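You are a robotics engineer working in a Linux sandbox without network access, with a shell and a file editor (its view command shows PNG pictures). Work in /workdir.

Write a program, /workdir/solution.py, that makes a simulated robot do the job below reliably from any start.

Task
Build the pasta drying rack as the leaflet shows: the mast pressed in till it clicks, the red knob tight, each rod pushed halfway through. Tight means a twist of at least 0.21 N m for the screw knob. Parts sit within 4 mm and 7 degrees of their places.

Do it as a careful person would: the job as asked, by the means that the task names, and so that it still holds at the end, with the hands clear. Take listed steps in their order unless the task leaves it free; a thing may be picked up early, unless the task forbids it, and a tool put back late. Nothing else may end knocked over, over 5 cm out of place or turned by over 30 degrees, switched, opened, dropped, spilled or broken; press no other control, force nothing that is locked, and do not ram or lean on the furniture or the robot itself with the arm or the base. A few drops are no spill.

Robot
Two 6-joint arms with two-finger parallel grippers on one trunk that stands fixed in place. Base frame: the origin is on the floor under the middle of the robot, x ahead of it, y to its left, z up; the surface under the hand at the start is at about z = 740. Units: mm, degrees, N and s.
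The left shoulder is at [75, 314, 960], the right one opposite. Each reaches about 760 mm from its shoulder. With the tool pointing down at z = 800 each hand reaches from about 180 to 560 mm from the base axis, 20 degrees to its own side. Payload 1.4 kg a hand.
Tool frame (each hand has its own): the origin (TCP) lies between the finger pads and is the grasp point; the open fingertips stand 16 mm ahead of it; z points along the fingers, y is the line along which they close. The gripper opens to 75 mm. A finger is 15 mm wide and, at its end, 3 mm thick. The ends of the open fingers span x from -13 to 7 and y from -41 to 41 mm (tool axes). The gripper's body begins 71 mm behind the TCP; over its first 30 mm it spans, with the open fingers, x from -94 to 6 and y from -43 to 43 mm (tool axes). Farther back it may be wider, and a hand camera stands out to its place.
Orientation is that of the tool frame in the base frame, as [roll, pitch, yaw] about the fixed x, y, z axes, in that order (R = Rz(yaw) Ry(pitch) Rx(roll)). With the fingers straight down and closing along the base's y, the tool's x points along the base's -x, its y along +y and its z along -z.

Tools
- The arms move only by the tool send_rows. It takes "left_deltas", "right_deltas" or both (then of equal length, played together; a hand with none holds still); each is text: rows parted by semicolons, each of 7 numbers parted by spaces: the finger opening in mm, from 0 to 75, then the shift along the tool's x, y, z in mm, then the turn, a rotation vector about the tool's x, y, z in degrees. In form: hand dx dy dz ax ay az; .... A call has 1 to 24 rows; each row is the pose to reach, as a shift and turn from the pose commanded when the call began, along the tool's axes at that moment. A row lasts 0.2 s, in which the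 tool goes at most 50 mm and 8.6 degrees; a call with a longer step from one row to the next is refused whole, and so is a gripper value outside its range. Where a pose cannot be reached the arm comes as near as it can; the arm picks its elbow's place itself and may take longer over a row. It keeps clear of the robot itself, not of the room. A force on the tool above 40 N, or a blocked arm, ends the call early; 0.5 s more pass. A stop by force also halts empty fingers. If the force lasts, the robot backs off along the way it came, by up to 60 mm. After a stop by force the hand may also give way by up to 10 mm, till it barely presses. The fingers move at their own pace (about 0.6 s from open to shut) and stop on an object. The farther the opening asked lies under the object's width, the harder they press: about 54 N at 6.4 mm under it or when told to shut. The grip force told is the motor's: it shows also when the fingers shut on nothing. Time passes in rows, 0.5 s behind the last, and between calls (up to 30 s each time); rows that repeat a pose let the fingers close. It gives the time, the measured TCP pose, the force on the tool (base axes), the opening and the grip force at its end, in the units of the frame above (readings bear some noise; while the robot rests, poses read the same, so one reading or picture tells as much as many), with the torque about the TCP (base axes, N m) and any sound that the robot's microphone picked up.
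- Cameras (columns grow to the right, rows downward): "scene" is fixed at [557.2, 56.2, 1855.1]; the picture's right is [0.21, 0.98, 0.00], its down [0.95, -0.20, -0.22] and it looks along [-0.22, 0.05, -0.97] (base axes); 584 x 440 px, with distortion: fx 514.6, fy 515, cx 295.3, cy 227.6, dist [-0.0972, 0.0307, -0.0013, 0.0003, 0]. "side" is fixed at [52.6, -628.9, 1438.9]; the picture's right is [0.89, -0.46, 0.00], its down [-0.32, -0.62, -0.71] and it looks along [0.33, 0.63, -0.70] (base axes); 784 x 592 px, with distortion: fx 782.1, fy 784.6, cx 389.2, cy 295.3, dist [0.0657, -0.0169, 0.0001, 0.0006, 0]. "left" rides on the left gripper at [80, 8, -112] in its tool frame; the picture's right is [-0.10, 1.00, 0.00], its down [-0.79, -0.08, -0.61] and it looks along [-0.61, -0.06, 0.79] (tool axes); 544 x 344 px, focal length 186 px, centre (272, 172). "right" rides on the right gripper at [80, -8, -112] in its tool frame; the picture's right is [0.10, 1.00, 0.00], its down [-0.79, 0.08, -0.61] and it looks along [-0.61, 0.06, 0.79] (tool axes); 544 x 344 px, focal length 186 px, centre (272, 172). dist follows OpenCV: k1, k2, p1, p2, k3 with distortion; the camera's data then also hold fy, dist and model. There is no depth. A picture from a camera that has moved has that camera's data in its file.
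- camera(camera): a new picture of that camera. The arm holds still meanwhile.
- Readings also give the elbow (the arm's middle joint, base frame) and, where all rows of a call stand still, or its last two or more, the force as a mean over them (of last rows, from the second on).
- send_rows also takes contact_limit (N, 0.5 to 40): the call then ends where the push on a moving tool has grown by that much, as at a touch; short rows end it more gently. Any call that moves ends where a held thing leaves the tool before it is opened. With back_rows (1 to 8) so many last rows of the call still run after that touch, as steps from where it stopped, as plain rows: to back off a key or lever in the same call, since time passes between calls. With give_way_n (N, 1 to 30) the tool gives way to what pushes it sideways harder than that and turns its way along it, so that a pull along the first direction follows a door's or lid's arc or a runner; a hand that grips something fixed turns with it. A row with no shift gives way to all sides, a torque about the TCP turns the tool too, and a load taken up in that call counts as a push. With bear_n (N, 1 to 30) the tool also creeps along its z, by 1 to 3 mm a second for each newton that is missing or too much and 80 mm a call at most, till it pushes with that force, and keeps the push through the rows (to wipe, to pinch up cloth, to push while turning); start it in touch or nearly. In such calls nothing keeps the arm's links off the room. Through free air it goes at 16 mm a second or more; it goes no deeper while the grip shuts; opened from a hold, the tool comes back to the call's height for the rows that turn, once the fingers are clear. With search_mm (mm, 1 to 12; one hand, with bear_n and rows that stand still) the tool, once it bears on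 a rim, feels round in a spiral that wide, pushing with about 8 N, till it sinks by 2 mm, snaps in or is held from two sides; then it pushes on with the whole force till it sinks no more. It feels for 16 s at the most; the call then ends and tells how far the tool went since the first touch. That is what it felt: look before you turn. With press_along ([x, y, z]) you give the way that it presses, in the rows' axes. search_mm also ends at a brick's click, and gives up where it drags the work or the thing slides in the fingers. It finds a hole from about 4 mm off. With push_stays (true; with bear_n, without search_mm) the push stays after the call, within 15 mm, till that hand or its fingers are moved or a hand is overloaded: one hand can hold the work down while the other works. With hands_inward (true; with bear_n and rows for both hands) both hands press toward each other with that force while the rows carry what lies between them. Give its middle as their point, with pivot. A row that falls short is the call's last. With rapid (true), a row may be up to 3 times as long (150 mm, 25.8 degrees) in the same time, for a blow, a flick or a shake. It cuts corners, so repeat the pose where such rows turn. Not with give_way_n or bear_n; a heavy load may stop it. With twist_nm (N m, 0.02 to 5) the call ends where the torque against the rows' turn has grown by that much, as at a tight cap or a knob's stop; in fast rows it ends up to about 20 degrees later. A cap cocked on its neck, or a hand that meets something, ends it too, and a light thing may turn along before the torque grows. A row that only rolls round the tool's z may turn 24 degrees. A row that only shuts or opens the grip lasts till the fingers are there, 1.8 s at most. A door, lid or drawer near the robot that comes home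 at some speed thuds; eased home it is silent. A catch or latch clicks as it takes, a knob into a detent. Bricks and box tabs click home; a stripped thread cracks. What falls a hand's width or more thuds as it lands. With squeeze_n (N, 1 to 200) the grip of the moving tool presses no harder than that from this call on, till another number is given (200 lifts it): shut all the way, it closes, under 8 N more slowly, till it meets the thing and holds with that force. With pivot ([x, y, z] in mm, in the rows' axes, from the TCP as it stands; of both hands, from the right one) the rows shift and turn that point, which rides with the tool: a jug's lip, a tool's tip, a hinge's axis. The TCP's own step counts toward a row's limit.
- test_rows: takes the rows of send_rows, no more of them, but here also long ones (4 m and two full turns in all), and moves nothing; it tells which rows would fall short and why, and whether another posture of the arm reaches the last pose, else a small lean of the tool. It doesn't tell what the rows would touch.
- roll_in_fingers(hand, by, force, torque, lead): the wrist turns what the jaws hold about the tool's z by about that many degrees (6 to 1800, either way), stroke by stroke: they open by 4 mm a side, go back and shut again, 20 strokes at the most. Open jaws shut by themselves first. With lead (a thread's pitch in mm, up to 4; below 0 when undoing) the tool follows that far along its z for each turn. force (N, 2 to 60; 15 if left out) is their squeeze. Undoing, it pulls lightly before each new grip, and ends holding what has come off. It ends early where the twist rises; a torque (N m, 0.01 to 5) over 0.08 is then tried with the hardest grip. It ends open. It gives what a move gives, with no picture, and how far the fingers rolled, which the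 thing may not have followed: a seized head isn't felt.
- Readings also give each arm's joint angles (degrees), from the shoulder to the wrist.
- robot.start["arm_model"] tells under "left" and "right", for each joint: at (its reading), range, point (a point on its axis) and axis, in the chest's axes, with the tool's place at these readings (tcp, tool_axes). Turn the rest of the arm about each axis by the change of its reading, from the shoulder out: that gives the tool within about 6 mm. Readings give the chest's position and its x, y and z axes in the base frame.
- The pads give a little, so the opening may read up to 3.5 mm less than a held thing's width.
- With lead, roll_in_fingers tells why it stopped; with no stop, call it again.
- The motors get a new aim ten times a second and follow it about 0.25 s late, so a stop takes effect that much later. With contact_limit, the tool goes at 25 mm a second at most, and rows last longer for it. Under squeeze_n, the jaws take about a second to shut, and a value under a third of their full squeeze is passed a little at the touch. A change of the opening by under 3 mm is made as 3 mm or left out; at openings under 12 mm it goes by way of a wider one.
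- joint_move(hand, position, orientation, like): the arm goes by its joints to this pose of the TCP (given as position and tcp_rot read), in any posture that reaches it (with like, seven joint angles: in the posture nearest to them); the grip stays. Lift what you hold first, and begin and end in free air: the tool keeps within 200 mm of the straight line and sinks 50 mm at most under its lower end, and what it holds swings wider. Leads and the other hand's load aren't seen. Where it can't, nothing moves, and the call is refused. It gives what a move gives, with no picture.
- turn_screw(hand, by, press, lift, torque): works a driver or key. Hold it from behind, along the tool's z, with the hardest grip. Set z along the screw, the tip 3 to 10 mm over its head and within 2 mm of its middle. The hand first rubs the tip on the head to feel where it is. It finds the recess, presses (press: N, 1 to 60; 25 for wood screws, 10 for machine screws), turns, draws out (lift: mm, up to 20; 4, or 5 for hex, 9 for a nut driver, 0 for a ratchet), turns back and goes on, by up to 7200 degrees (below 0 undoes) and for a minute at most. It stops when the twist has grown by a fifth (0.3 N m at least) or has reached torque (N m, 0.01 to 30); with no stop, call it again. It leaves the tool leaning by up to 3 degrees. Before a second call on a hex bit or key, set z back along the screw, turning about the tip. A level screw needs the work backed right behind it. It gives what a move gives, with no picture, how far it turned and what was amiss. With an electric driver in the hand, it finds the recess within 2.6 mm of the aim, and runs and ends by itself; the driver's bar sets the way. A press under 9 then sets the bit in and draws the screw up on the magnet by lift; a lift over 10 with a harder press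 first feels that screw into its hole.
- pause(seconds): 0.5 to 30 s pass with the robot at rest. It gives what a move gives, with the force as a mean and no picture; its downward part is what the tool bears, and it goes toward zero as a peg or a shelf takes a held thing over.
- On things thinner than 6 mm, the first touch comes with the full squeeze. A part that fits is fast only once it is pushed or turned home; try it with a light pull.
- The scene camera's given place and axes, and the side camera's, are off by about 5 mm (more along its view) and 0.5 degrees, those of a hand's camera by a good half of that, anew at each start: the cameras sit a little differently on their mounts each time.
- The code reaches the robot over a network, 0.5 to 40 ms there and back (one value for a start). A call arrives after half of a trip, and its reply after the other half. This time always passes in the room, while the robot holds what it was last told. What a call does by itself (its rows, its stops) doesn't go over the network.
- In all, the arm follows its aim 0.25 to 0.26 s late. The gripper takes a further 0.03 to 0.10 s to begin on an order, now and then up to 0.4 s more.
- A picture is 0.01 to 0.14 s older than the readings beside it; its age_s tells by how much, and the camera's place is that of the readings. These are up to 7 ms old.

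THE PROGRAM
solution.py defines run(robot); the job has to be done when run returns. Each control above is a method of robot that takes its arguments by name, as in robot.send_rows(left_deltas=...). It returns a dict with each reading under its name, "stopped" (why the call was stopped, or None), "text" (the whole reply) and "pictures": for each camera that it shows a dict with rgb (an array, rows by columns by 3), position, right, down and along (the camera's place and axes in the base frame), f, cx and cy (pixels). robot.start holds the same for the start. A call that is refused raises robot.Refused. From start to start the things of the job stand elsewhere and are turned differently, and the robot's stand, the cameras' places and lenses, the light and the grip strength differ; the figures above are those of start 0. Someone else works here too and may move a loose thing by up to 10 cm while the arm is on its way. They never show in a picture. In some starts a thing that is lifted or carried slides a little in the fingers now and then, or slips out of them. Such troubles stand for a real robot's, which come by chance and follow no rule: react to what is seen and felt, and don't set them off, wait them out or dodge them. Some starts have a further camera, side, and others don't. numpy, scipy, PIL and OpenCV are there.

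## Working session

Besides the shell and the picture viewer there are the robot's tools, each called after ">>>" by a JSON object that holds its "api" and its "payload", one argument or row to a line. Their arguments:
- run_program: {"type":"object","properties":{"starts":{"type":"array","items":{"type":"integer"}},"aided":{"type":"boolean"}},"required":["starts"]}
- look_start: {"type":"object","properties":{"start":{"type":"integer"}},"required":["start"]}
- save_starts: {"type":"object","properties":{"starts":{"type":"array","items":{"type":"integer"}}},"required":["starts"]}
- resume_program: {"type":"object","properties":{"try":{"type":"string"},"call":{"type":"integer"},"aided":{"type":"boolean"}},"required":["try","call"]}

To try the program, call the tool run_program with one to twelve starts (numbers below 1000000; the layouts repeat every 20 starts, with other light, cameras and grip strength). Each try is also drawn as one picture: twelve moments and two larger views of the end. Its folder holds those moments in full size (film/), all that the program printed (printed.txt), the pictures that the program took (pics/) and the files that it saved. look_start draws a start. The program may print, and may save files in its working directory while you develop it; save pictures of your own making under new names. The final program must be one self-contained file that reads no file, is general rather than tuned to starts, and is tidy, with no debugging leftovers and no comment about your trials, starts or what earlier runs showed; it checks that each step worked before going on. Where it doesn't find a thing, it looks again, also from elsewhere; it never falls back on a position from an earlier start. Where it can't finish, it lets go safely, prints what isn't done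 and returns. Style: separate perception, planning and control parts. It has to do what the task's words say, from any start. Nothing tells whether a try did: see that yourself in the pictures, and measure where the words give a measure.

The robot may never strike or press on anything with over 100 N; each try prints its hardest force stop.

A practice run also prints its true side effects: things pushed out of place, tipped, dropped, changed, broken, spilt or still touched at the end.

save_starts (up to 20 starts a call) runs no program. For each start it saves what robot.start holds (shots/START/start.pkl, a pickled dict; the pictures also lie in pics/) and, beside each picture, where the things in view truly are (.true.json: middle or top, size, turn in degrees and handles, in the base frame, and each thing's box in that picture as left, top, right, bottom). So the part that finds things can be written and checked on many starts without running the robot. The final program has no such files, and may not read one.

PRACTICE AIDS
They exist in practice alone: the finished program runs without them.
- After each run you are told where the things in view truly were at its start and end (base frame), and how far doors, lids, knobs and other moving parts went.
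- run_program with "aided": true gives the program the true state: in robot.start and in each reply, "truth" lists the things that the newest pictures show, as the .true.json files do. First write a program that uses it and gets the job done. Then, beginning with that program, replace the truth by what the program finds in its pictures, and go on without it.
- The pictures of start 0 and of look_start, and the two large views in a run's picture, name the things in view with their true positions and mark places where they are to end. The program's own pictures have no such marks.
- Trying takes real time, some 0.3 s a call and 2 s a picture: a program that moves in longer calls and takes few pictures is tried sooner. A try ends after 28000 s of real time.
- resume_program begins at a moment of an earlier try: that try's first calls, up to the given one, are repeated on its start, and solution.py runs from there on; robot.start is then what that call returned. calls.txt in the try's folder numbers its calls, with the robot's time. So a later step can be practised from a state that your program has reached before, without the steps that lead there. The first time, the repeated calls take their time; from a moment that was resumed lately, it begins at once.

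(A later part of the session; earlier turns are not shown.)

```bash
cd /workdir && cat src/g_*.py | tail -n +231
```

```text
        tip = np.r_[body.middle[:2] + ahead * (edge + 7 + 8 * (tilt < 30)), max(corners[:, 2].max() - 7, TABLE_Z + 8)]
        rows.append((shift(*tip) @ tool_axes(azimuth, tilt) @ rot_z(roll) @ shift(0, 0, -16), azimuth, tilt))
    return map(np.array, zip(*rows))


def best_drag(rooms, body, table):
    """The best way to draw a part that can't be gripped to where it can."""
    drags, others = [], [room.without([body]) for room in rooms]
    grips = grips_from_above(body)
    for room in others:
        tools, azimuths, tilts = hooking_tools(room.hand.side, body)
        for azimuth, length in itertools.product(np.unique(azimuths), (60, 110)):
            way, mine = -length * rot_z(azimuth)[:3, 0], azimuths == azimuth
            end = shift(*way) @ body.pose
            corners = place(end, body.shape.corners)[:, :2]
            if (corners < table[0] + 20).any() or (corners > table[1] - 20).any():
                continue
            steps = [shift(0, 0, HOVER), shift(), shift(*way / 2), shift(*way), shift(*way + HOVER * EZ)]
            merits = merits_along(room, np.stack([step @ tools[mine] for step in steps], 1), 0) - tilts[mine] / 10
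            balls = np.vstack([load_balls(body, shift(*way * share) @ body.pose) for share in (0.25, 0.5, 0.75, 1)])
            if merits.max() > HOPELESS:
                gain = max(pick_merits(one, end @ grips.poses, grips.widths).max() for one in others)
                score = merits.max() + max(gain, -40) - length / 50 - 25 * (room.gap(balls) < 2)
                drags.append(Drag(score, room.hand.side, tools[mine][merits.argmax()], way))
    return best_of(drags)


def viewpoints(room, mount, target, way, count=36):
    """Postures from which the hand's camera looks at the target from all sorts of sides, the likelier ones first."""
    hand = room.hand
    axes = np.array([tool_axes(azimuth, tilt) @ rot_z(roll) for azimuth in range(0, 360, 15) for tilt in range(-30, 106, 15)
                     for roll in (-90, -45, 0, 45, 90)])
    spots = np.array([(15, 0, 60), (25, 0, 100), (20, 0, 160), (40, 0, 230), (35, 75, 30), (35, -75, 30), (20, 100, 80),
                      (20, -100, 80), (20, 150, 140), (20, -150, 140)])
    angles = hand.angles_for(shift(*target) @ axes[:, None] @ np.array([shift(*-spot) for spot in spots])).reshape(-1, 6)
    angles = np.vstack([hand.angles, angles[hand.leeway(angles) > 6]])
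    cameras = hand.pose_at(angles) @ mount
    local, rays = (inverse(cameras) @ (*target, 1))[:, :3], target - cameras[:, :3, 3]
    costs = 2 * np.log(np.linalg.norm(rays, axis=1)) - 0.5 * unit(rays) @ way + 0.3 * np.abs(local[:, :2] / local[:, 2:]).max(1)
    costs += np.minimum(travel(angles, hand.angles), 300) / 1000 + np.exp(-hand.leeway(angles) / 6)
    order = np.argsort(costs)
    order = order[(np.abs(local[order, :2]) < local[order, 2:] * (1.0, 0.62)).all(1)][:2400]
    order = order[room.clearance(angles[order], hand.opening) > TRANSIT_MARGIN + 3] if len(order) else order
    sides = np.round(unit(rays[order]) * 4.5)
    firsts = np.sort(np.unique(sides, axis=0, return_index=True)[1])
    return angles[np.union1d(order[firsts][:count], order[order == 0])]


# =====================================================================================
# Planning: the rack
# =====================================================================================

STACK = ["short block", "spacer", "medium block", "spacer", "long block", "collar", "knob"]
SEATS = SHOULDER + np.cumsum([0] + [SHAPES[kind].size[2] for kind in STACK[:-1]])
FIRST_STROKE, KNOB_GRIP, SNAP_FORCE = 60.0, 19.0, 22.0


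class Socket(Destination):
    """A destination on or in a base part, which the part first meets this deep before it is home."""

    def __init__(self, base, depth, poses, touch, least=None):
        super().__init__(poses, touch, least, base=base)
        self.depth = depth

    def ease(self, hand, angles):
        return -4 * slackness(angles[:, 1])


class PressFit(Socket):
    """An upright socket that takes a firm push, under which the wrist must not bend too far."""

    def ease(self, hand, angles):
        points, axes = joint_lines(hand.parent.pose @ links(np.nan_to_num(angles[:, -1])))
        bends = np.abs((cross(self.base.middle - points, EZ * SNAP_FORCE / 1000) * axes).sum(-1) / JOINT_STIFFNESS)
        return super().ease(hand, angles) - np.maximum(bends.max(-1) - 10, 0)


def flipped(kind):
    """The part upside down in the same room."""
    return shift(0, 0, SHAPES[kind].size[2]) @ rot_x(180)


def into_foot(foot):
    heights = FOOT_HEIGHT + np.array([35, 5, -TENON])
    return PressFit(foot, TENON, [[foot.pose @ shift(0, 0, z) @ rot_z(yaw) for z in heights] for yaw in range(0, 360, 90)], [foot])


def onto_mast(mast, level, yaws, touch):
    """Down the mast to a seat. The last stretch may be left to the part's weight if the hand has no room for it."""
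    kind, seat = STACK[level], SEATS[level]
    depth = (MAST_LENGTH if seat >= SHAFT_TOP else SHAFT_TOP) - seat
    if kind == "knob":
        steps = [shift(0, 0, MAST_LENGTH + 22), shift(0, 0, seat), shift(0, 0, seat) @ rot_z(-FIRST_STROKE)]
        return Socket(mast, depth, [[mast.pose @ step @ rot_z(yaw) for step in steps] for yaw in yaws], touch)
    last = np.arange(min(45, (SHAFT_TOP - seat - 26) // 15 * 15), 0, -15)
    heights = np.r_[MAST_LENGTH + 22, MAST_LENGTH, max(seat, SHAFT_TOP - 26), seat + last, seat]
    poses = [[mast.pose @ shift(0, 0, z) @ rot_z(yaw) @ flip for z in heights] for yaw in yaws for flip in (shift(), flipped(kind))]
    return Socket(mast, depth, poses, touch, 4)


def rod_hole(block, end):
    """The frame of a rod hole's middle, with z through it."""
    return block.pose @ shift(end * (BLOCK_LENGTH[block.kind] / 2 - ROD_HOLE_INSET), 0, BLOCK_HEIGHT / 2) @ rot_x(90)


def through_block(block, end, touch):
    """A rod goes halfway through the hole, from either side, either end first and rolled any way."""
    ways = np.array([-ROD_LENGTH - 18 - 25, -ROD_LENGTH - 10, -0.75 * ROD_LENGTH, -ROD_LENGTH / 2])
    poses = [[rod_hole(block, end) @ rot_x(side) @ rot_z(roll) @ shift(0, 0, way) @ flip for way in ways]
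             for side in (0, 180) for roll in range(0, 360, 15) for flip in (shift(), flipped("rod"))]
    return Socket(block, ROD_LENGTH / 2 + 18, poses, touch)


class Joint:
    """A part's straight way home, which rides on the base part. Places on it are told by the way that is left."""

    def __init__(self, part, socket, plan):
        poses = socket.local[plan.variant]
        self.part, self.base, self.depth, self.start = part, socket.base, socket.depth, poses[0]
        span = (poses[-1] - poses[0])[:3, 3]
        self.length, self.local_way = np.linalg.norm(span), unit(span)
        self.stop = (poses[-1] - poses[plan.reached - 1])[:3, 3] @ self.local_way
        self.nose = EZ * part.shape.size[2] * (self.start[:3, 2] @ span > 0)

    @property
    def way(self):
        return self.base.pose[:3, :3] @ self.local_way

    def pose(self, left):
        return self.base.pose @ shift(*self.local_way * (self.length - left)) @ self.start

    def tool(self, left):
        return self.pose(left) @ inverse(self.part.offset)

    @property
    def tip(self):
        """The nose in the tool frame."""
        return place(self.part.offset, self.nose)

    @property
    def left(self):
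        return (place(self.pose(0), self.nose) - place(self.part.pose, self.nose)) @ self.way

    @property
    def miss(self):
        """How the part's nose lies off the way, along and about the part's axes."""
        return difference(inverse(self.pose(self.left) @ shift(*self.nose)) @ self.part.pose @ shift(*self.nose), shift())


def swept(body, end):
    """The body at places all along its way to the end."""
    return [body.at(blend(body.pose, end, share)) for share in np.linspace(0, 1, 12)]


def in_the_way(sweep, bodies, margin=14.0):
    """Those of the bodies that the sweep of a lying part comes nearer to than the margin and than it was at first."""
    corners = place(sweep[0].pose, sweep[0].shape.corners)[:, :2]
    rim = corners[ConvexHull(corners).vertices]
    rim = np.vstack([np.linspace(a, b, int(np.linalg.norm(b - a) / 12) + 2) for a, b in zip(rim, np.roll(rim, 1, 0))])
    rim = place(inverse(sweep[0].pose), [(*spot, TABLE_Z + height) for spot in rim for height in (4, 16)])
    points = np.array([place(step.pose, rim) for step in sweep])
    gaps = [np.min([solid.clearance(place(inverse(body.pose), points)).min(1) for solid in body.shape.solids], 0) for body in bodies]
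    return [body for body, gap in zip(bodies, gaps) if gap.min() < min(margin, gap[0] - 1.5)]


def work_places(foot, table, loose, fixed):
    """Poses for the foot at which the left arm reaches blocks that lie both ways, and the right arm the rods: best first."""
    options = []
    for x, y, side in itertools.product(range(330, 500, 20), range(-20, 121, 20), (0, 1)):
        yaw = wrapped(bearing("left", np.array([x, y])) + 45 - heading(foot.pose[:3, 0]), 90)
        yaw -= side * 90 * np.sign(yaw)
        pose = shift(x, y, TABLE_Z) @ rot_z(heading(foot.pose[:3, 0]) + yaw)
        if abs(yaw) < 56 and place(pose, foot.shape.corners)[:, 0].min() > table[0, 0] + 12:
            reach = np.linalg.norm(pose[:2, 3] - SHOULDERS["left"][:2, 3])
            cost = ((reach - 405) / 30) ** 2 + ((y - 25) / 45) ** 2 + np.linalg.norm(pose[:3, 3] - foot.pose[:3, 3]) / 150
            options.append((cost + abs(yaw) / 60, pose))
    options.sort(key=lambda option: option[0])
    rated = []
    for cost, pose in options[:50]:
        sweep = swept(foot, pose)
        if not in_the_way(sweep, fixed, 8):
            rated.append((cost + sum(1.5 + 4 * (part.kind == "rod") for part in in_the_way(sweep, loose)), pose))
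    return [pose for _, pose in sorted(rated, key=lambda option: option[0])]


def best_slide(rooms, rack, goal):
    """The best grip on the standing mast by which to slide the rack till the foot is at the goal: a plan in the foot's frame."""
    foot, plans = rack[0], []
    options = list(itertools.product(range(0, 360, 90), (70, 78, 86, 95, -60, -70, -80, -90), (90, 110, 130, 150)))
    grips = np.array([shift(0, 0, z) @ tool_axes(azimuth, tilt) @ shift(0, 0, -3) for azimuth, tilt, z in options])
    near = np.stack([foot.pose @ grips, foot.pose @ grips @ shift(0, 0, -HOVER)], 1)
    far = np.stack([blend(foot.pose, goal, share) @ grips for share in (0.33, 0.67, 1)] + [goal @ grips @ shift(0, 0, -HOVER)], 1)
    for room in rooms:
        merits = merits_along(room, near, open_width(28)) + merits_along(room.without(rack), far, open_width(28))
        merits -= np.array(options)[:, 2] / 20
        plans.append(merits.max() > HOPELESS and Plan(merits.max(), room.hand.side, grips[merits.argmax()], 28, 0, 0))
    return best_of(plans)


class Stroke(collections.namedtuple("Stroke", "score side azimuths tilt")):
    """How a leaning hand goes round the knob's axis: the azimuths in the order that tightens it."""

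    def tools(self, knob, azimuths=None):
        axis = shift(*place(knob.pose, (0, 0, KNOB_GRIP)))
        return np.array([axis @ tool_axes(azimuth, self.tilt) @ shift(0, 0, -8)
                         for azimuth in (self.azimuths if azimuths is None else azimuths)])


def best_stroke(rooms, knob):
    """The stroke that screws the knob down in the least time."""
    strokes = []
    for room, tilt in itertools.product(rooms, range(24, 61, 4)):
        whole = Stroke(0, room.hand.side, bearing(room.hand.side, knob.middle) + np.arange(64, -65, -4), tilt)
        tools = whole.tools(knob)
        merits = merits_along(room, np.stack([shift(0, 0, -7) @ tools, shift(0, 0, 2) @ tools], 1), open_width(32))
        steps = np.abs(np.diff(np.nan_to_num(room.hand.angles_for(tools)), axis=0)).max(1)
        times = np.r_[0, np.cumsum(np.maximum(steps / 9, 0.57))] * 0.4
        for first, last in itertools.combinations(range(len(tools)), 2):
            if last - first >= 10 and merits[first:last + 1].min() > -12:
                score = 4 * (last - first) / (times[last] - times[first] + 4) + merits[first:last + 1].mean() / 10 - tilt / 40
                strokes.append(whole._replace(score=score, azimuths=whole.azimuths[first:last + 1]))
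    return best_of(strokes)
```

```bash
cd /workdir && cat src/h_*.py src/i_*.py
```

```text
# =====================================================================================
# Control: the robot, its soft arms and its cameras
# =====================================================================================

class Setback(Exception):
    """A step didn't go as planned; it may be tried afresh."""


class Unplannable(Setback):
    """No clear way was found; nothing has moved."""


class Stopped(Setback):
    """The arm was blocked."""


class Slipped(Setback):
    """The held part has left the fingers."""


def read_pose(readings, side):
    pose = shift(*readings[side + "_position"])
    pose[:3, :3] = Rotation.from_euler("xyz", readings[side + "_tcp_rot"], degrees=True).as_matrix()
    return pose


def read_motors(readings, side):
    """The motors' angles, from their own readings and that of the tool's pose, since both are rounded."""
    read, sign = readings[side + "_joint angles"], -1 if side == "left" else 1
    motors = np.array([sign * read[0], read[1], read[3], read[4], sign * (read[5] - 90), sign * read[6]])
    poses, weights = SHOULDERS[side] @ links(motors), np.repeat((0.4, 0.9), 3)
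    effect = weights[:, None] * joint_effects(poses, poses[6, :3, 3])
    return motors + np.linalg.solve(effect.T @ effect + np.eye(6), effect.T @ (weights * difference(read_pose(readings, side), poses[6])))


class Friction:
    """Learns how far each motor trails its aim: by a bias, and by a drag against the way that it goes."""

    def __init__(self):
        self.surplus, self.covariance = np.zeros((6, 2)), np.tile(np.diag([0.25, 0.2]) ** 2, (6, 1, 1))

    def lag(self, motors, ways):
        usual = JOINT_FRICTION + LOAD_FRICTION * np.abs(weight_torques(motors))
        return self.surplus[:, 0] + ways * (usual + self.surplus[:, 1])

    def forget(self, travel):
        kept = np.exp(-travel / 70)
        self.surplus *= kept
        self.covariance = self.covariance * kept ** 2 + Friction().covariance * (1 - kept ** 2 + 0.02)

    def learn(self, motors, ways, lag):
        """Takes in the lag of the joints that have just gone their ways (1 or -1; 0 for the others)."""
        rows = np.column_stack([np.abs(ways), ways])
        spread = np.einsum("jab,jb->ja", self.covariance, rows)
        gain = spread / ((spread * rows).sum(1, keepdims=True) + 0.15 ** 2)
        self.surplus += gain * np.clip(lag - self.lag(motors, ways), -0.7, 0.7)[:, None]
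        self.covariance -= gain[:, :, None] * spread[:, None]


class Arm:
    """Moves one arm in true joint angles. Its aims lead the motors by their friction and by the push that is wanted."""

    STEP_SCATTER = np.array([0.1, 0.2, 0.2, 0.15, 0.12, 0.15])

    def __init__(self, rig, side):
        self.rig, self.side, self.hand, self.friction = rig, side, Hand(side), Friction()
        rig.estimator.add(self.hand.parent, (6, 4, 4, 0.5, 0.7, 0.3))
        rig.estimator.add(self.hand, Hand.ERROR_SIGMA)
        self.hand.set_motors(read_motors(rig.readings, side))
        self.aim = self.hand.motors
        mount = inverse(read_pose(rig.readings, side)) @ given_pose(rig.readings["pictures"][side])
        self.camera = rig.estimator.add(Frame(mount, self.hand), (1.8, 1.8, 2.2, 0.3, 0.3, 0.3))
        self.opening, self.width, self.held, self.lifted = MAX_OPENING, MAX_OPENING, None, False

    @property
    def lag(self):
        return self.aim - self.hand.motors

    def take_readings(self, readings):
        motors = read_motors(readings, self.side)
        moved = np.abs(motors - self.hand.motors)
        self.hand.trail = np.where(moved > 0.15, -np.sign(self.aim - motors), self.hand.trail)
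        lag, band = self.aim - motors - self.carrying(self.hand.angles), 1.3 * self.friction.lag(motors, np.array([[-1], [1]]))
        self.hand.strain = JOINT_STIFFNESS * (np.clip(lag, band[0] - 0.2, band[1] + 0.2) + motors - self.aim)
        if moved.max() > 0.12:
            self.rig.estimator.fade(self.hand, moved.max())
            self.friction.forget(moved[1:].max())
        self.hand.set_motors(motors)
        self.hand.opening = readings[self.side + "_grip_width"]

    def send(self, aims, **options):
        """Sends the motors through the aims, one a row, with rows put in where a step is too long."""
        aims = np.vstack([self.aim, np.clip(aims, JOINT_RANGES[:, 0] + 0.3, JOINT_RANGES[:, 1] - 0.5)])
        aims[1:, 2] = np.maximum(aims[1:, 2], STRAIGHT_ELBOW)
        counts = np.ceil(self._strides(aims) / 1.15 + 1e-6).astype(int)
        aims = np.vstack([np.linspace(a, b, count + 1)[1:] for a, b, count in zip(aims, aims[1:], counts)])
        for chunk in np.array_split(aims, -(-len(aims) // 24)):
            local = inverse(links(self.aim)[6]) @ links(chunk)[:, 6]
            rows = np.hstack([local[:, :3, 3], Rotation.from_matrix(local[:, :3, :3]).as_rotvec(degrees=True)])
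            text = ";".join(f"{self.opening:.1f} " + " ".join(f"{value:.4f}" for value in row) for row in rows)
            self.aim = chunk[-1]
            reply = self.rig.call("send_rows", **{self.side + "_deltas": text}, **options)
            if reply["stopped"] or any("out of reach" in key for key in reply):
                self.anchor()
                if not reply["stopped"]:
                    self.hand.barred.append(self.hand.angles)
                    raise Setback("out of reach")
                raise (Slipped if self.held and self.hand.opening < self.width - 6 else Stopped)(str(reply["stopped"]))
        return reply

    def _strides(self, postures):
        """The steps between postures, as shares of a brisk row."""
        poses = links(postures)[:, 6]
        local = inverse(poses[:-1]) @ poses[1:]
        return np.max([np.linalg.norm(local[:, :3, 3], axis=1) / 40, np.abs(np.diff(postures, axis=0)).max(1) / 9,
                       np.degrees(Rotation.from_matrix(local[:, :3, :3]).magnitude()) / 7], axis=0)

    def anchor(self):
        """Makes the aim known again after the robot has changed it, by a move to where the tool is."""
        readings, self.aim = self.rig.readings, self.hand.motors
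        with contextlib.suppress(self.rig.robot.Refused):
            self.rig.call("joint_move", hand=self.side, position=readings[self.side + "_position"],
                          orientation=readings[self.side + "_tcp_rot"], like=readings[self.side + "_joint angles"])

    def lead(self, angles, force=(0, 0, 0), point=(0, 0, 0), torque=(0, 0, 0)):
        """How far the aims must lead for the tool to exert a force (N) at a point (tool frame) and a torque (N m)."""
        jacobian = self.hand.jacobian(angles, place(self.hand.pose_at(angles), point))
        return (np.degrees(jacobian[:3]).T @ force / 1000 + jacobian[3:].T @ torque) / JOINT_STIFFNESS

    def pushing(self, force, point=(0, 0, 0), torque=(0, 0, 0)):
        return functools.partial(self.lead, force=np.asarray(force, float), point=point, torque=np.asarray(torque, float))

    def carrying(self, angles):
        """The lead that bears the load's weight."""
        if not self.held or not self.lifted:
            return np.zeros(6)
        return self.lead(angles, EZ * WEIGHTS[self.held.kind], place(self.held.offset, self.held.shape.middle))

    def aim_for(self, angles, ways, push=None):
        """The aim that takes the joints, going their ways, to true angles. push(angles) gives the lead for a push."""
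        motors = self.hand.motors + self.hand.motors_for(angles) - self.hand.motors_for(self.hand.angles)
        return motors + self.friction.lag(motors, ways) + self.carrying(angles) + (push(angles) if push else 0)

    def follow(self, waypoints, pace=1.0, push=None, rest=1, free=True, **options):
        """Goes through true joint angles, easing in and out. If it goes free of all touch, it learns the friction."""
        hand, waypoints = self.hand, np.vstack([self.hand.angles, waypoints])
        if np.isnan(waypoints).any():
            raise Setback("out of reach")
        fine = np.vstack([waypoints[:1]] + [np.linspace(a, b, 9)[1:] for a, b in itertools.pairwise(waypoints)])
        along = np.r_[0, np.cumsum(self._strides(fine) + 1e-9)]
        count = int(np.ceil(along[-1] / pace + min(2.0, 4 * along[-1] / pace)))
        speeds = np.minimum(np.minimum(np.arange(count) + 0.7, np.arange(count)[::-1] + 0.5), 2.2)
        angles = np.column_stack([np.interp(np.cumsum(speeds) / speeds.sum() * along[-1], along, joint) for joint in fine.T])
        aims, start, ways = [], hand.motors, np.zeros(6)
        for before, after in itertools.pairwise([hand.angles, *angles]):
            ways = np.clip(ways + (after - before) / 0.08, -1, 1)
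            aims.append(self.aim_for(after, ways, push))
        self.ways = ways  # dev
        wanted = aims[-1] - self.friction.lag(hand.motors_for(angles[-1]), ways) - self.carrying(angles[-1])  # dev
        reply = self.send(aims + aims[-1:] * rest, **options)
        if free and not push and slackness(hand.angles) < 1.5:
            ways = np.trunc(ways)
            slid = (ways * (hand.motors - start) > 0.1) | (np.abs(hand.motors - start) > 3)
            stuck = ways * (self.lag - self.carrying(hand.angles) - self.friction.lag(hand.motors, ways)) > 0
            self.friction.learn(hand.motors, ways * (slid | stuck), self.lag - self.carrying(hand.angles))
        trace(self, start, wanted, free and not push)  # dev
        return reply

    def line(self, pose, pace=0.5, **options):
        """Takes the tool straight to a pose."""
        start = self.hand.pose
        miss = difference(pose, start)
        count = int(max(np.linalg.norm(miss[:3]) / 12, np.linalg.norm(miss[3:]) / 4)) + 1
        return self.follow(self.hand.angles_for(np.array([blend(start, pose, (k + 1) / count) for k in range(count)])), pace, **options)

    def trim(self, pose, point, tolerances, axes=None, tries=4):
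        """Brings a point of the tool to where it is when the tool has the pose, by the finer joints where they can.

        The tolerances are along and about the axes. Tells whether they were met.
        """
        weights = np.kron(np.eye(2), np.eye(3) if axes is None else axes[:3, :3].T) / np.asarray(tolerances, float)[:, None]
        for attempt in range(tries + 1):
            miss = weights @ difference(pose @ shift(*point), self.hand.pose @ shift(*point))
            note('    trim', attempt, miss * tolerances, level=2)  # dev
            if np.abs(miss).max() < 1 or attempt == tries:
                break
            effect = weights @ self.hand.jacobian(self.hand.angles, place(self.hand.pose, point))
            options = []
            for used in np.array(list(itertools.product((0, 1), repeat=6))[1:]):
                change = np.linalg.solve(effect.T @ effect * np.outer(used, used) + 0.1 * np.eye(6), used * (effect.T @ miss))
                scatter = (effect ** 2).sum(0) @ (used * self.STEP_SCATTER ** 2)
                options.append((((effect @ change - miss) ** 2).sum() + 0.1 * change @ change + 0.6 * scatter, change))
            self.follow([self.hand.angles + min(options, key=lambda option: option[0])[1]], rest=0)
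        return np.abs(miss).max() < 1

    def slacken(self):
        """Sets the aims so that the arm pushes on nothing."""
        self.send([self.aim_for(self.hand.angles, np.zeros(6))])

    def set_opening(self, opening, **options):
        self.opening = opening
        self.send([self.aim] * 2, **options)


class Rig:
    """The robot with all that is known of its arms and cameras."""

    def __init__(self, robot):
        self.robot, self.readings, self.estimator = robot, dict(robot.start), Estimator()
        self.arms = {side: Arm(self, side) for side in SHOULDERS}
        self.cameras, self.casts, self.heard = {}, {}, ""
        for name in ("scene", *self.arms):
            data = robot.start["pictures"][name]
            self.casts[name] = colour_cast(data["rgb"])
            self.cameras[name] = (self.arms[name].camera if name in self.arms
                                  else self.estimator.add(Frame(given_pose(data)), (4, 4, 8, 0.45, 0.45, 0.45)))
        self.blanks = {side: self.picture(side, robot.start["pictures"][side]).blank() for side in self.arms}

    def other(self, arm):
        return self.arms["left" if arm.side == "right" else "right"]

    def call(self, name, **arguments):
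        reply = getattr(self.robot, name)(**arguments)
        self.readings.update(reply)
        self.heard += str(reply.get("heard", ""))
        for arm in self.arms.values():
            arm.take_readings(self.readings)
        return reply

    def picture(self, name, data=None):
        data = data or self.robot.camera(camera=name)["pictures"][name]
        return self.screened(Picture(self.cameras[name], data, self.casts[name]))

    def screened(self, picture):
        """The picture, with the robot as it now stands in the way of its view."""
        picture.screens = [STAND] + [body for arm in self.arms.values() for body in arm_bodies(arm.hand)]
        return picture


# =====================================================================================
# Perception: keeping track of the table and of the parts
# =====================================================================================

GRIPPED_SIGMA = np.array([0.8, 0.3, 0.8, 0.4, 1.2, 0.4])
SLID_SIGMA = np.array([5, 0.3, 5, 0.4, 6, 0.4])


def sees(edges, body, least=10):
    """Whether some picture shows the body where it is thought to be."""
    return any(share > 0.6 and count >= least for share, count in (one.support(body) for one in edges))


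class Bench:
    """What is known of the table and the parts, kept up to date from pictures."""

    def __init__(self, rig):
        self.rig, self.estimator = rig, rig.estimator
        self.table = self.leaflet = self.rest = None
        self.parts, self.lies, self.astray = [], {}, set()

    @property
    def fittings(self):
        return [body for body in (self.leaflet, self.rest) if body]

    @property
    def known(self):
        return [part for part in self.parts if not any(part is lost or part.rides_on(lost) for lost in self.astray)]

    @property
    def missing(self):
        """The kinds of the parts that have to be sought."""
        found = collections.Counter(part.kind for part in self.parts if part not in self.astray)
        return list((collections.Counter(KIT) - found).elements())

    def loose(self, kind):
        return [part for part in self.lies if part.kind == kind]

    def with_riders(self, base):
        return [base] + [part for part in self.parts if part.rides_on(base)]

    def room(self, arm, without=(), other_arm=True, also=()):
        other = self.rig.other(arm)
        bodies = [part for part in self.parts if part not in (arm.held, *without) and (other_arm or part is not other.held)]
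        bodies += [STAND, *furniture(self.table), *self.fittings, *also]
        return Room(arm.hand, bodies + arm_bodies(other.hand) * other_arm)

    def rooms(self):
        """Each arm's room, with the other arm out of the way."""
        return [self.room(arm, other_arm=False) for arm in self.rig.arms.values()]

    def lay(self, part, lie, pose, sigma=LYING_SIGMA):
        """From now on the part lies on the table, at about the pose."""
        middle, axes = place(pose, part.shape.middle), pose[:3, :3] @ lie.pose[:3, :3].T
        pose = lie.at(*middle[:2], heading(axes[:, 0]))
        self.estimator.restart(part, pose, sigma, axes=shift(*middle))
        self.lies[part] = lie
        self.astray.discard(part)

    def unsettle(self, part, distance, angle):
        """A lying part may have slid and turned by about so much."""
        self.estimator.loosen(part, (distance, distance, 0, 0, 0, angle), shift(*part.middle))

    def lose(self, part):
        """The part is not where it was thought to be. It stays there as an obstacle till it is found."""
        self.estimator.hand_over(part, None)
        self.lies.pop(part, None)
        self.astray.add(part)

    def _fit(self, pictures, unsure=(), guide=0, gone=0.0):
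        """Fits all that is known to the pictures. The unsure bodies are first sought widely in the guiding picture."""
        estimator, bodies = self.estimator, self.known
        others = bodies + self.fittings[:1]
        for picture in pictures:
            blurs = {body: estimator.vagueness(picture, body) for body in bodies if body not in unsure}
            vague = [body for body, blur in blurs.items() if blur > 2.5]
            if 2 * len(vague) > np.count_nonzero(list(blurs.values())):
                gone = gone + estimator.scatter(picture, vague, others, (7, 4, 2.5, 1.5), caution=0.001)
        if unsure:
            gone = gone + estimator.scatter(pictures[guide], list(unsure), others)
        return estimator.fit(pictures, bodies, others, gone=gone)

    def observe_held(self, part, pictures):
        """Like observe, for a part that may have slid or swung between the fingers."""
        estimator, hand, memory, trials = self.estimator, part.parent, self.estimator.remember(), []
        swings = (10, -10) if part.shape.size.max() < 50 else ()
        for guide, swing in [(None, 0), *((k, 0) for k in range(len(pictures))), *((0, swing) for swing in swings)]:
            estimator.recall(memory)
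            part.offset = shift(0, 0, 10) @ rot_y(swing) @ shift(0, 0, -10) @ part.offset
            estimator.loosen(part, GRIPPED_SIGMA if guide is None else SLID_SIGMA, hand.pose)
            found = self._fit(pictures, [] if guide is None else [part], guide)
            trials.append((evidence(found, part), part.offset))
        (usual, at_rest), (best, offset) = trials[0], max(trials, key=lambda trial: trial[0])
        moved = np.linalg.norm(place(offset, part.shape.corners) - place(at_rest, part.shape.corners), axis=1).max()
        note('  trials', np.array([trial[0] for trial in trials]), moved)  # dev
        estimator.recall(memory)
        if best > usual + 2.5 and moved > 1.5:
            part.offset = offset
            estimator.loosen(part, SLID_SIGMA / 2, hand.pose)
        else:
            estimator.loosen(part, GRIPPED_SIGMA, hand.pose)
        return self.observe(pictures=pictures)

    def observe(self, *names, pictures=None, unsure=()):
        """Takes pictures and fits all that is known to them. Gives the edges of those that fit; loses parts that don't."""
        pictures = pictures or [self.rig.picture(name) for name in names]
        estimator = self.estimator
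        while pictures and self.known:
            memory = estimator.remember()
            found = self._fit(pictures, unsure)
            for edges in found:  # dev
                show(edges, estimator)  # dev
            poor = [edges for edges in found if len(edges) and edges.support()[0] < 0.45]
            strays = {part for edges in found if edges not in poor for part in self.lies
                      if edges.support(part)[0] < 0.4 and edges.support(part)[1] >= 16 and edges.size(part) > 12}
            if not poor and not strays:
                return found
            note('poor', len(poor), 'strays', [p.kind for p in strays])  # dev
            estimator.recall(memory)
            pictures = [edges.picture for edges in found if edges not in poor]
            for part in strays:
                self.lose(part)
            unsure = [body for body in unsure if body in self.known]
        return []

    def foresee(self, arm, angles, joint, postures):
        """For each posture of the other arm: how unsure the pictures would leave the part of a joint, with the arm at angles."""
        estimator, watcher, doubts = self.estimator, self.rig.other(arm), []
        bodies = [body for body in self.known if np.linalg.norm(body.middle[:2] - joint.base.middle[:2]) < 200 or body is joint.part]

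        def imagine(one, posture):
            estimator.fade(one.hand, 90)
            one.hand.set_motors(one.hand.motors_for(posture))
            estimator.foreseen(self.rig.screened(self.rig.blanks[one.side]), bodies, self.known)

        present = estimator.remember()
        estimator.loosen(joint.part, GRIPPED_SIGMA * 2, arm.hand.pose)
        imagine(arm, angles)
        ready = estimator.remember()
        for posture in postures:
            imagine(watcher, posture)
            variances = np.diag(estimator.doubt(joint.part, joint.base, joint.part.pose @ shift(*joint.nose)))
            doubts.append(np.sqrt(variances @ (1, 1, 0.1, 0.2, 0.2, 0.2 * (joint.part.kind not in ROUND))))
            estimator.recall(ready)
        estimator.recall(present)
        return np.array(doubts)

    def search(self, picture, window=WHOLE_TABLE, any_lie=False):
        """Looks for the missing parts in a picture, and fits those that it finds."""
        known, fresh = self.known + self.fittings, []
        for body, lie in find_parts(picture, self.missing, known, window, any_lie):
            part = min((part for part in self.astray if part.kind == body.kind), default=body,
                       key=lambda part: np.linalg.norm(part.middle - body.middle))
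            if part is body:
                self.parts.append(part)
            self.lay(part, lie, body.pose, LYING_SIGMA * (3, 3, 1, 1, 1, 1))
            fresh.append(part)
            note('found', part.kind, part.middle, lie.usual)  # dev
        if fresh:
            show(self.estimator.fit([picture], fresh, known + fresh, (3, 2))[0], self.estimator)  # dev only
            self.estimator.fit([picture], fresh, known + fresh, (3, 2))  # final only
        rods = [rod for rod in self.loose("rod") if self.lies[rod].usual]
        if len(rods) == KIT.count("rod"):
            middle = np.mean([rod.middle for rod in rods], axis=0)
            self.rest = Body("rod rest", shift(*middle[:2], TABLE_Z) @ rot_z(heading(rods[0].pose[:3, 2]) + 90))

    def map_table(self, picture):
        """Notes the table's edges and the leaflet."""
        view = TopView(picture, [])
        span = view.table_span()
        if span is not None:
            self.table = span if self.table is None else np.array([np.minimum(self.table[0], span[0]),
                                                                   np.maximum(self.table[1], span[1])])
            self.leaflet = view.leaflet(self.table) or self.leaflet
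```

```bash
cd /workdir && cat src/j_*.py
```

```text
# =====================================================================================
# Control: moving about, looking round and handling parts
# =====================================================================================

SURVEY = ((340, 330, 10, -12), (360, 120, -50, 5), (450, 230, 15, 18), (270, 200, -80, -10), (300, 470, 20, -20),
          (260, 60, -20, -25), (480, 400, 0, 20), (450, 60, -20, 25))
GOOD_PLAN = -24
ELBOW_ROOM = Shape(MAT).add_solid(drum(150, both(50)))


class Worker:
    """The skills that all the steps share."""

    def __init__(self, robot):
        self.rig = Rig(robot)
        self.bench, self.estimator, self.arms = Bench(self.rig), self.rig.estimator, list(self.rig.arms.values())

    def load(self, arm):
        return load_balls(arm.held, arm.held.offset) if arm.held else ()

    def go(self, arm, angles, opening=None, sweep=()):
        """Takes the arm to a posture by a clear path. The other arm makes way for that, and for the sweep of tool poses."""
        if np.isnan(angles).any():
            raise Setback("out of reach")
        opening, other = arm.opening if opening is None else opening, self.rig.other(arm)
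        widest, postures = max(arm.hand.opening, opening), np.vstack([angles, *map(arm.hand.angles_for, sweep)])
        if not other.held and not self.parked(other):
            gaps = [Room(arm.hand, bodies).clearance(postures, widest, self.load(arm)) for bodies in (arm_bodies(other.hand), [])]
            if (gaps[0] < np.minimum(gaps[1], TRANSIT_MARGIN) - 0.5).any():
                self.park(other)
        if travel(angles, arm.hand.angles) < 15 and opening == arm.opening:
            return
        path = self.bench.room(arm).path(arm.hand.angles, angles, widest, self.load(arm))
        if path is None and not other.held and not self.parked(other):
            self.park(other)
            path = self.bench.room(arm).path(arm.hand.angles, angles, widest, self.load(arm))
        if path is None:
            raise Unplannable("no clear path")
        arm.opening = opening
        arm.follow(path[1:], 0.8 if arm.held else 1.0)

    def parked(self, arm):
        return np.abs(arm.hand.angles - FOLDED)[1:4].max() < 6

    def park(self, arm):
        """Folds the arm up where it hides least of the table from the scene camera."""
        if self.parked(arm):
            return
        room, outward = self.bench.room(arm), 1 if arm.side == "left" else -1
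        spots = np.stack(np.meshgrid(*np.linspace(*self.bench.table, 16).T, TABLE_Z), -1).reshape(-1, 3)
        eye, options = self.rig.cameras["scene"].pose[:3, 3], []
        for swing in range(0, 91, 15):
            angles = FOLDED + (outward * swing, 0, 0, 0, 0, 0)
            if room.clearance(angles, arm.hand.opening, self.load(arm)) > TRANSIT_MARGIN + 3:
                options.append((hidden(eye, spots, arm_bodies(arm.hand, angles), 15).sum() + swing / 40, swing, angles))
        for *_, angles in sorted(options):
            path = room.path(arm.hand.angles, angles, arm.hand.opening, self.load(arm))
            if path is not None:
                arm.follow(path[1:])
                return
        raise Unplannable("no clear path to fold the arm")

    def withdraw(self, arm, distance=HOVER):
        """Draws the open hand straight away from what it has let go of."""
        pose = arm.hand.pose
        ways = unit([-pose[:3, 2], EZ, EZ - pose[:3, 2], -pose[:3, 2] * (1, 1, 0.1), -pose[:3, 2] - pose[:3, 0], -pose[:3, 0]])
        lines = np.array([[shift(*way * distance * share) @ pose for share in (0.2, 0.45, 0.7, 1)] for way in ways])
        angles = arm.hand.angles_for(lines)
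        gaps = self.bench.room(arm).clearance(angles, arm.hand.opening, floor=False).reshape(lines.shape[:2])
        worths = np.minimum(gaps.min(1), 4) * 4 + np.minimum(gaps[:, -1], 14) + np.minimum(arm.hand.leeway(angles).min(1), 3) * 4
        arm.line(lines[(worths - 0.3 * np.arange(len(ways))).argmax(), -1], free=False)

    def look_round(self, first=False):
        """Looks for the missing parts: with the scene camera, then with the hands' from more and more places."""
        bench, free = self.bench, [arm for arm in self.arms if not arm.held]
        for arm in self.arms:
            with contextlib.suppress(Unplannable):
                self.park(arm)
        picture = self.rig.picture("scene")
        if first:
            bench.map_table(picture)
        bench.observe(pictures=[picture])
        bench.search(picture, any_lie=not first)
        for arm in free:
            mirror = 1 if arm.side == "left" else -1
            for number, (x, y, azimuth, tilt) in enumerate(SURVEY):
                if not bench.missing and not (first and number < 3):
                    break
                angles = arm.hand.angles_for(shift(x, mirror * y, TABLE_Z + 170) @ tool_axes(mirror * azimuth, tilt))
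                if arm.hand.leeway(angles) > 4 and bench.room(arm).clearance(angles, MAX_OPENING) > 20:
                    with contextlib.suppress(Unplannable):
                        self.go(arm, angles)
                    for edges in bench.observe(arm.side):
                        if bench.missing and edges.support()[1] > 100:
                            bench.search(edges.picture, any_lie=not first)
            with contextlib.suppress(Unplannable):
                self.park(arm)

    def survey(self):
        self.bench.map_table(self.rig.picture("scene", self.rig.robot.start["pictures"]["scene"]))
        if self.bench.table is None:
            raise Setback("the table doesn't show")
        self.look_round(first=True)

    def find(self, kind):
        """The lying parts of a kind, sought afresh if there are none."""
        if not self.bench.loose(kind):
            self.look_round()
        if not self.bench.loose(kind):
            raise Setback(f"the {kind} can't be found")
        return self.bench.loose(kind)

    def confirm(self, arm, part, distance=2.5, angle=3):
        """Looks at a lying part from close by. Tells whether it is still there; if not, seeks it round about."""
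        before, middle = part.pose, part.middle
        self.bench.unsettle(part, distance, angle)
        picture = self.rig.picture(arm.side)
        if not sees(self.bench.observe(pictures=[picture], unsure=self.bench.with_riders(part)), part):
            self.bench.lose(part)
        if self.bench.astray:
            self.bench.search(picture, (middle[:2] - 260, middle[:2] + 260), any_lie=True)
        miss = difference(part.pose @ shift(*part.shape.middle), before @ shift(*part.shape.middle))
        return part in self.bench.lies and np.linalg.norm(miss[:3]) < 10 and np.linalg.norm(miss[3:]) < 10

    def close_on(self, arm, tool, width, name):
        """Trims the hand to the tool pose and shuts the fingers on something of that width."""
        hand = arm.hand
        arm.trim(tool, (0, 0, 12), (1.2, 1.2, 0.8, 2, 2, 2), tries=3)
        note('at grip', difference(hand.pose, tool))  # dev
        if np.linalg.norm(difference(hand.pose, tool)[:3]) > 7:
            self.withdraw(arm)
            raise Setback(f"the fingers didn't get round the {name}")
        arm.set_opening(0)
        note('grip width', hand.opening, width)  # dev
        if not -5 < hand.opening - width < 2.5:
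            arm.set_opening(min(MAX_OPENING, max(open_width(width), hand.opening + 12)))
            self.withdraw(arm)
            raise Setback(f"the fingers missed the {name}")

    def take(self, part, plan):
        """Grips a lying part as planned and lifts it."""
        arm = self.rig.arms[plan.side]
        note('take', part.kind, plan.side, plan.score, plan.grip[:3, 3], (part.pose @ plan.grip)[:3, 2])  # dev
        self.go(arm, arm.hand.angles_for(way_up(part.pose @ plan.grip)[-1]), open_width(plan.width), [part.pose @ plan.grip])
        if not self.confirm(arm, part):
            raise Setback(f"the {part.kind} has been moved")
        tool, above, _ = way_up(part.pose @ plan.grip)
        if self.bench.room(arm).clearance(arm.hand.angles_for(np.array([tool, above])), arm.opening, floor=False).min() < -2:
            raise Setback(f"the hand has no room at the {part.kind}")
        arm.line(above, 0.7)
        arm.line(shift(0, 0, 2) @ tool, 0.35)
        self.close_on(arm, tool, plan.width, part.kind)
        self.hold(arm, part)
        arm.lifted = True
        arm.follow(arm.hand.angles_for(way_up(tool)[1:]), 0.5)
        self.inspect(arm)
        return arm

    def hold(self, arm, part):
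        """From now on the part rides on the hand, squared and centred by the fingers."""
        arm.held, arm.width = part, arm.hand.opening
        self.bench.lies.pop(part, None)
        self.estimator.hand_over(part, arm.hand)
        self.estimator.loosen(part, (0.7, 4, 0.7, 3, 1, 3), arm.hand.pose)
        across = part.offset[:3, np.abs(part.offset[1, :3]).argmax()]
        if part.kind in ROUND and abs(part.offset[1, 2]) < 0.7:
            across = unit(EY - part.offset[:3, 2] * part.offset[1, 2])
        squared = turn(np.degrees(cross(across, EY) * np.sign(across[1]))) @ part.offset
        squared[1, 3] -= place(squared, part.shape.middle)[1]
        self.estimator.assume(part, arm.hand.pose @ squared, (99, 0.6, 99, 0.8, 99, 0.8), arm.hand, arm.hand.pose)

    def inspect(self, arm, *watchers):
        """Measures how the held part sits in the fingers. Tells whether the pictures showed it."""
        part = arm.held
        if arm.hand.opening < arm.width - 5:
            raise Slipped(f"the {part.kind} has slipped out")
        before = part.offset  # dev
        edges = self.bench.observe_held(part, [self.rig.picture(one.side) for one in (arm, *watchers)])
        note('in hand', difference(part.offset, before), np.array([one.support(part) for one in edges]).ravel())  # dev
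        return sees(edges, part)

    def let_go(self, arm, parent=None):
        """Opens the fingers; the part stays where it is."""
        arm.lifted = False
        arm.slacken()
        self.estimator.hand_over(arm.held, parent)
        arm.held = None
        arm.set_opening(open_width(arm.width))

    def delivery(self, arm, destination):
        """The plan for taking the held part to a destination with the grip as it is."""
        grip = Grips(inverse(arm.held.offset)[None], np.array([arm.width]), np.zeros(1))
        return best_delivery(self.bench.room(arm, other_arm=False), arm.held, grip, destination)

    def set_down(self, arm, places):
        """Puts the held part on the table, at one of the places."""
        part, plan = arm.held, places and self.delivery(arm, places)
        if not plan:
            raise Setback(f"no place for the {part.kind}")
        hover, lying = places.poses[plan.variant]
        note('set down', part.kind, plan.score, lying[:3, 3])  # dev
        self.go(arm, arm.hand.angles_for(hover @ plan.grip), sweep=[lying @ plan.grip])
        self.inspect(arm)
        tool = lying @ inverse(part.offset)
        arm.line(shift(0, 0, 6) @ tool)
        arm.trim(shift(0, 0, 3) @ tool, part.offset[:3, 3], (6, 6, 1.5, 1.5, 1.5, 5), tries=2)
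        arm.line(shift(0, 0, -1.5) @ tool, 0.15, free=False)
        self.let_go(arm)
        self.bench.lay(part, table_lie(part.kind), shift(*(part.pose - lying)[:3, 3]) @ lying)
        self.withdraw(arm)
        self.confirm(arm, part)

    def drag(self, part, drag):
        """Hooks the shut fingertips behind a part and draws it along the table."""
        arm, above = self.rig.arms[drag.side], shift(0, 0, HOVER)
        hook = inverse(part.pose) @ drag.tool
        self.go(arm, arm.hand.angles_for(above @ drag.tool), 0, [drag.tool, shift(*drag.way) @ drag.tool])
        if not self.confirm(arm, part):
            raise Setback(f"the {part.kind} has been moved")
        tool = shift(*(part.pose @ hook - drag.tool)[:3, 3]) @ drag.tool
        arm.line(tool, 0.35)
        arm.trim(tool, (0, 0, 16), (3, 3, 1.5, 4, 4, 4), tries=2)
        arm.line(shift(*drag.way) @ tool, 0.25, free=False)
        arm.line(shift(*drag.way - 5 * unit(drag.way) + HOVER * EZ) @ tool, free=False)
        self.bench.lay(part, self.bench.lies[part], shift(*drag.way) @ part.pose)
        arm.set_opening(MAX_OPENING)
        self.confirm(arm, part, 8, 15)

    def put_aside(self, arm, destination=None, keep_clear=()):
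        """Lays the held part on the table, at best where it can be gripped for the destination."""
        rooms, table = self.bench.rooms(), self.bench.table
        places = destination and staging(rooms, arm.held, destination, table, keep_clear)
        if not places or not self.delivery(arm, places):
            places = staging(rooms, arm.held, None, table, keep_clear)
        self.set_down(arm, places)

    def clear_away(self, part, keep_clear):
        """Moves a lying part to a free place."""
        rooms = self.bench.rooms()
        places = staging(rooms, part, None, self.bench.table, keep_clear)
        plan = places and best_plan(rooms, part, places)
        if not plan:
            raise Setback(f"the {part.kind} is in the way")
        self.set_down(self.take(part, plan), places)

    def fetch(self, kind, destination):
        """Gets a part into a hand, by a grip that will do for the destination. A part that lies badly is first laid anew."""
        for arm in (arm for arm in self.arms if arm.held):
            if arm.held.kind == kind and self.delivery(arm, destination):
                return arm
            self.put_aside(arm, destination if arm.held.kind == kind else None)
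        for moves in range(6):
            parts, rooms = self.find(kind), self.bench.rooms()
            plans = {part: best_plan(rooms, part, destination) for part in parts}
            parts.sort(key=lambda part: -plans[part].score if plans[part] else -3 * HOPELESS)
            part, plan = parts[0], plans[parts[0]]
            if plan and plan.score > GOOD_PLAN - 8 * moves:
                return self.take(part, plan)
            places = {part: staging(rooms, part, destination, self.bench.table) for part in parts[:2]}
            detours = {part: best_plan(rooms, part, places[part]) for part in places if places[part]}
            note('fetch', kind, plan and plan.score, [one and one.score for one in detours.values()])  # dev
            detour = best_of(detours.values())
            if plan and (not detour or detour.score < plan.score + 4):
                return self.take(part, plan)
            if detour:
                part = next(part for part in detours if detours[part] is detour)
                self.set_down(self.take(part, detour), places[part])
            elif neighbour := hindrance(rooms, part, [one for one in self.bench.lies if one.kind != "foot"]):
                self.clear_away(neighbour, [Body("room", shift(*part.middle), shape=ELBOW_ROOM)])
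            elif drag := best_drag(rooms, part, self.bench.table):
                self.drag(part, drag)
            else:
                break
        raise Setback(f"the {kind} can't be gripped")

    def disengage(self, arm):
        """After a setback: notes whether the load is gone, opens empty fingers and gets away from what is near."""
        if arm.held and arm.hand.opening < arm.width - 5:
            self.bench.lay(arm.held, table_lie(arm.held.kind), arm.held.pose)
            self.bench.lose(arm.held)
            arm.held = None
        arm.slacken()
        if not arm.held and arm.opening < 10:
            arm.set_opening(open_width(max(arm.hand.opening, 21)))
        if self.bench.room(arm).clearance(arm.hand.angles, arm.hand.opening, self.load(arm)) < 4:
            self.withdraw(arm)

    def recover(self, afresh):
        """Gets ready for another try at a step; afresh, with empty hands and a new look at everything."""
        for arm in self.arms:
            self.disengage(arm)
        if self.bench.astray or afresh:
            self.look_round()
        for arm in self.arms:
            if arm.held and afresh:
                self.put_aside(arm)

    def stand_down(self):
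        """Leaves the hands empty and clear, as far as that can be done."""
        for action, arm in itertools.product((self.disengage, self.put_aside, self.park), self.arms):
            with contextlib.suppress(Setback):
                if arm.held or action != self.put_aside:
                    action(arm)

    def watch(self, arm, joint):
        """Brings the other hand's camera to where it best shows the joint's two parts meet. Gives the arms that watch."""
        watcher, lefts = self.rig.other(arm), np.linspace(joint.stop, joint.length, 4)
        sweep = [body for left in lefts for body in arm_bodies(arm.hand, arm.hand.angles_for(joint.tool(left)), open_width(arm.width))]
        room = self.bench.room(watcher, also=sweep + [joint.part.at(joint.pose(left)) for left in lefts])
        postures = viewpoints(room, watcher.camera.offset, place(joint.pose(joint.depth), joint.nose), joint.way)
        costs = self.bench.foresee(arm, arm.hand.angles_for(joint.tool(joint.depth + 4)), joint, postures)
        note('doubts', np.sort(costs)[[0, len(costs) // 2, -1]] if len(costs) else None)  # dev
        costs = costs * (1 + np.minimum(travel(postures, watcher.hand.angles), 200) / 1500)
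        for angles in postures[np.argsort(costs)[:4]]:
            if travel(angles, watcher.hand.angles) < 1:
                return [watcher]
            path = self.bench.room(watcher).path(watcher.hand.angles, angles, watcher.hand.opening)
            if path is not None:
                watcher.follow(path[1:])
                return [watcher]
        self.park(watcher)
        return []
```

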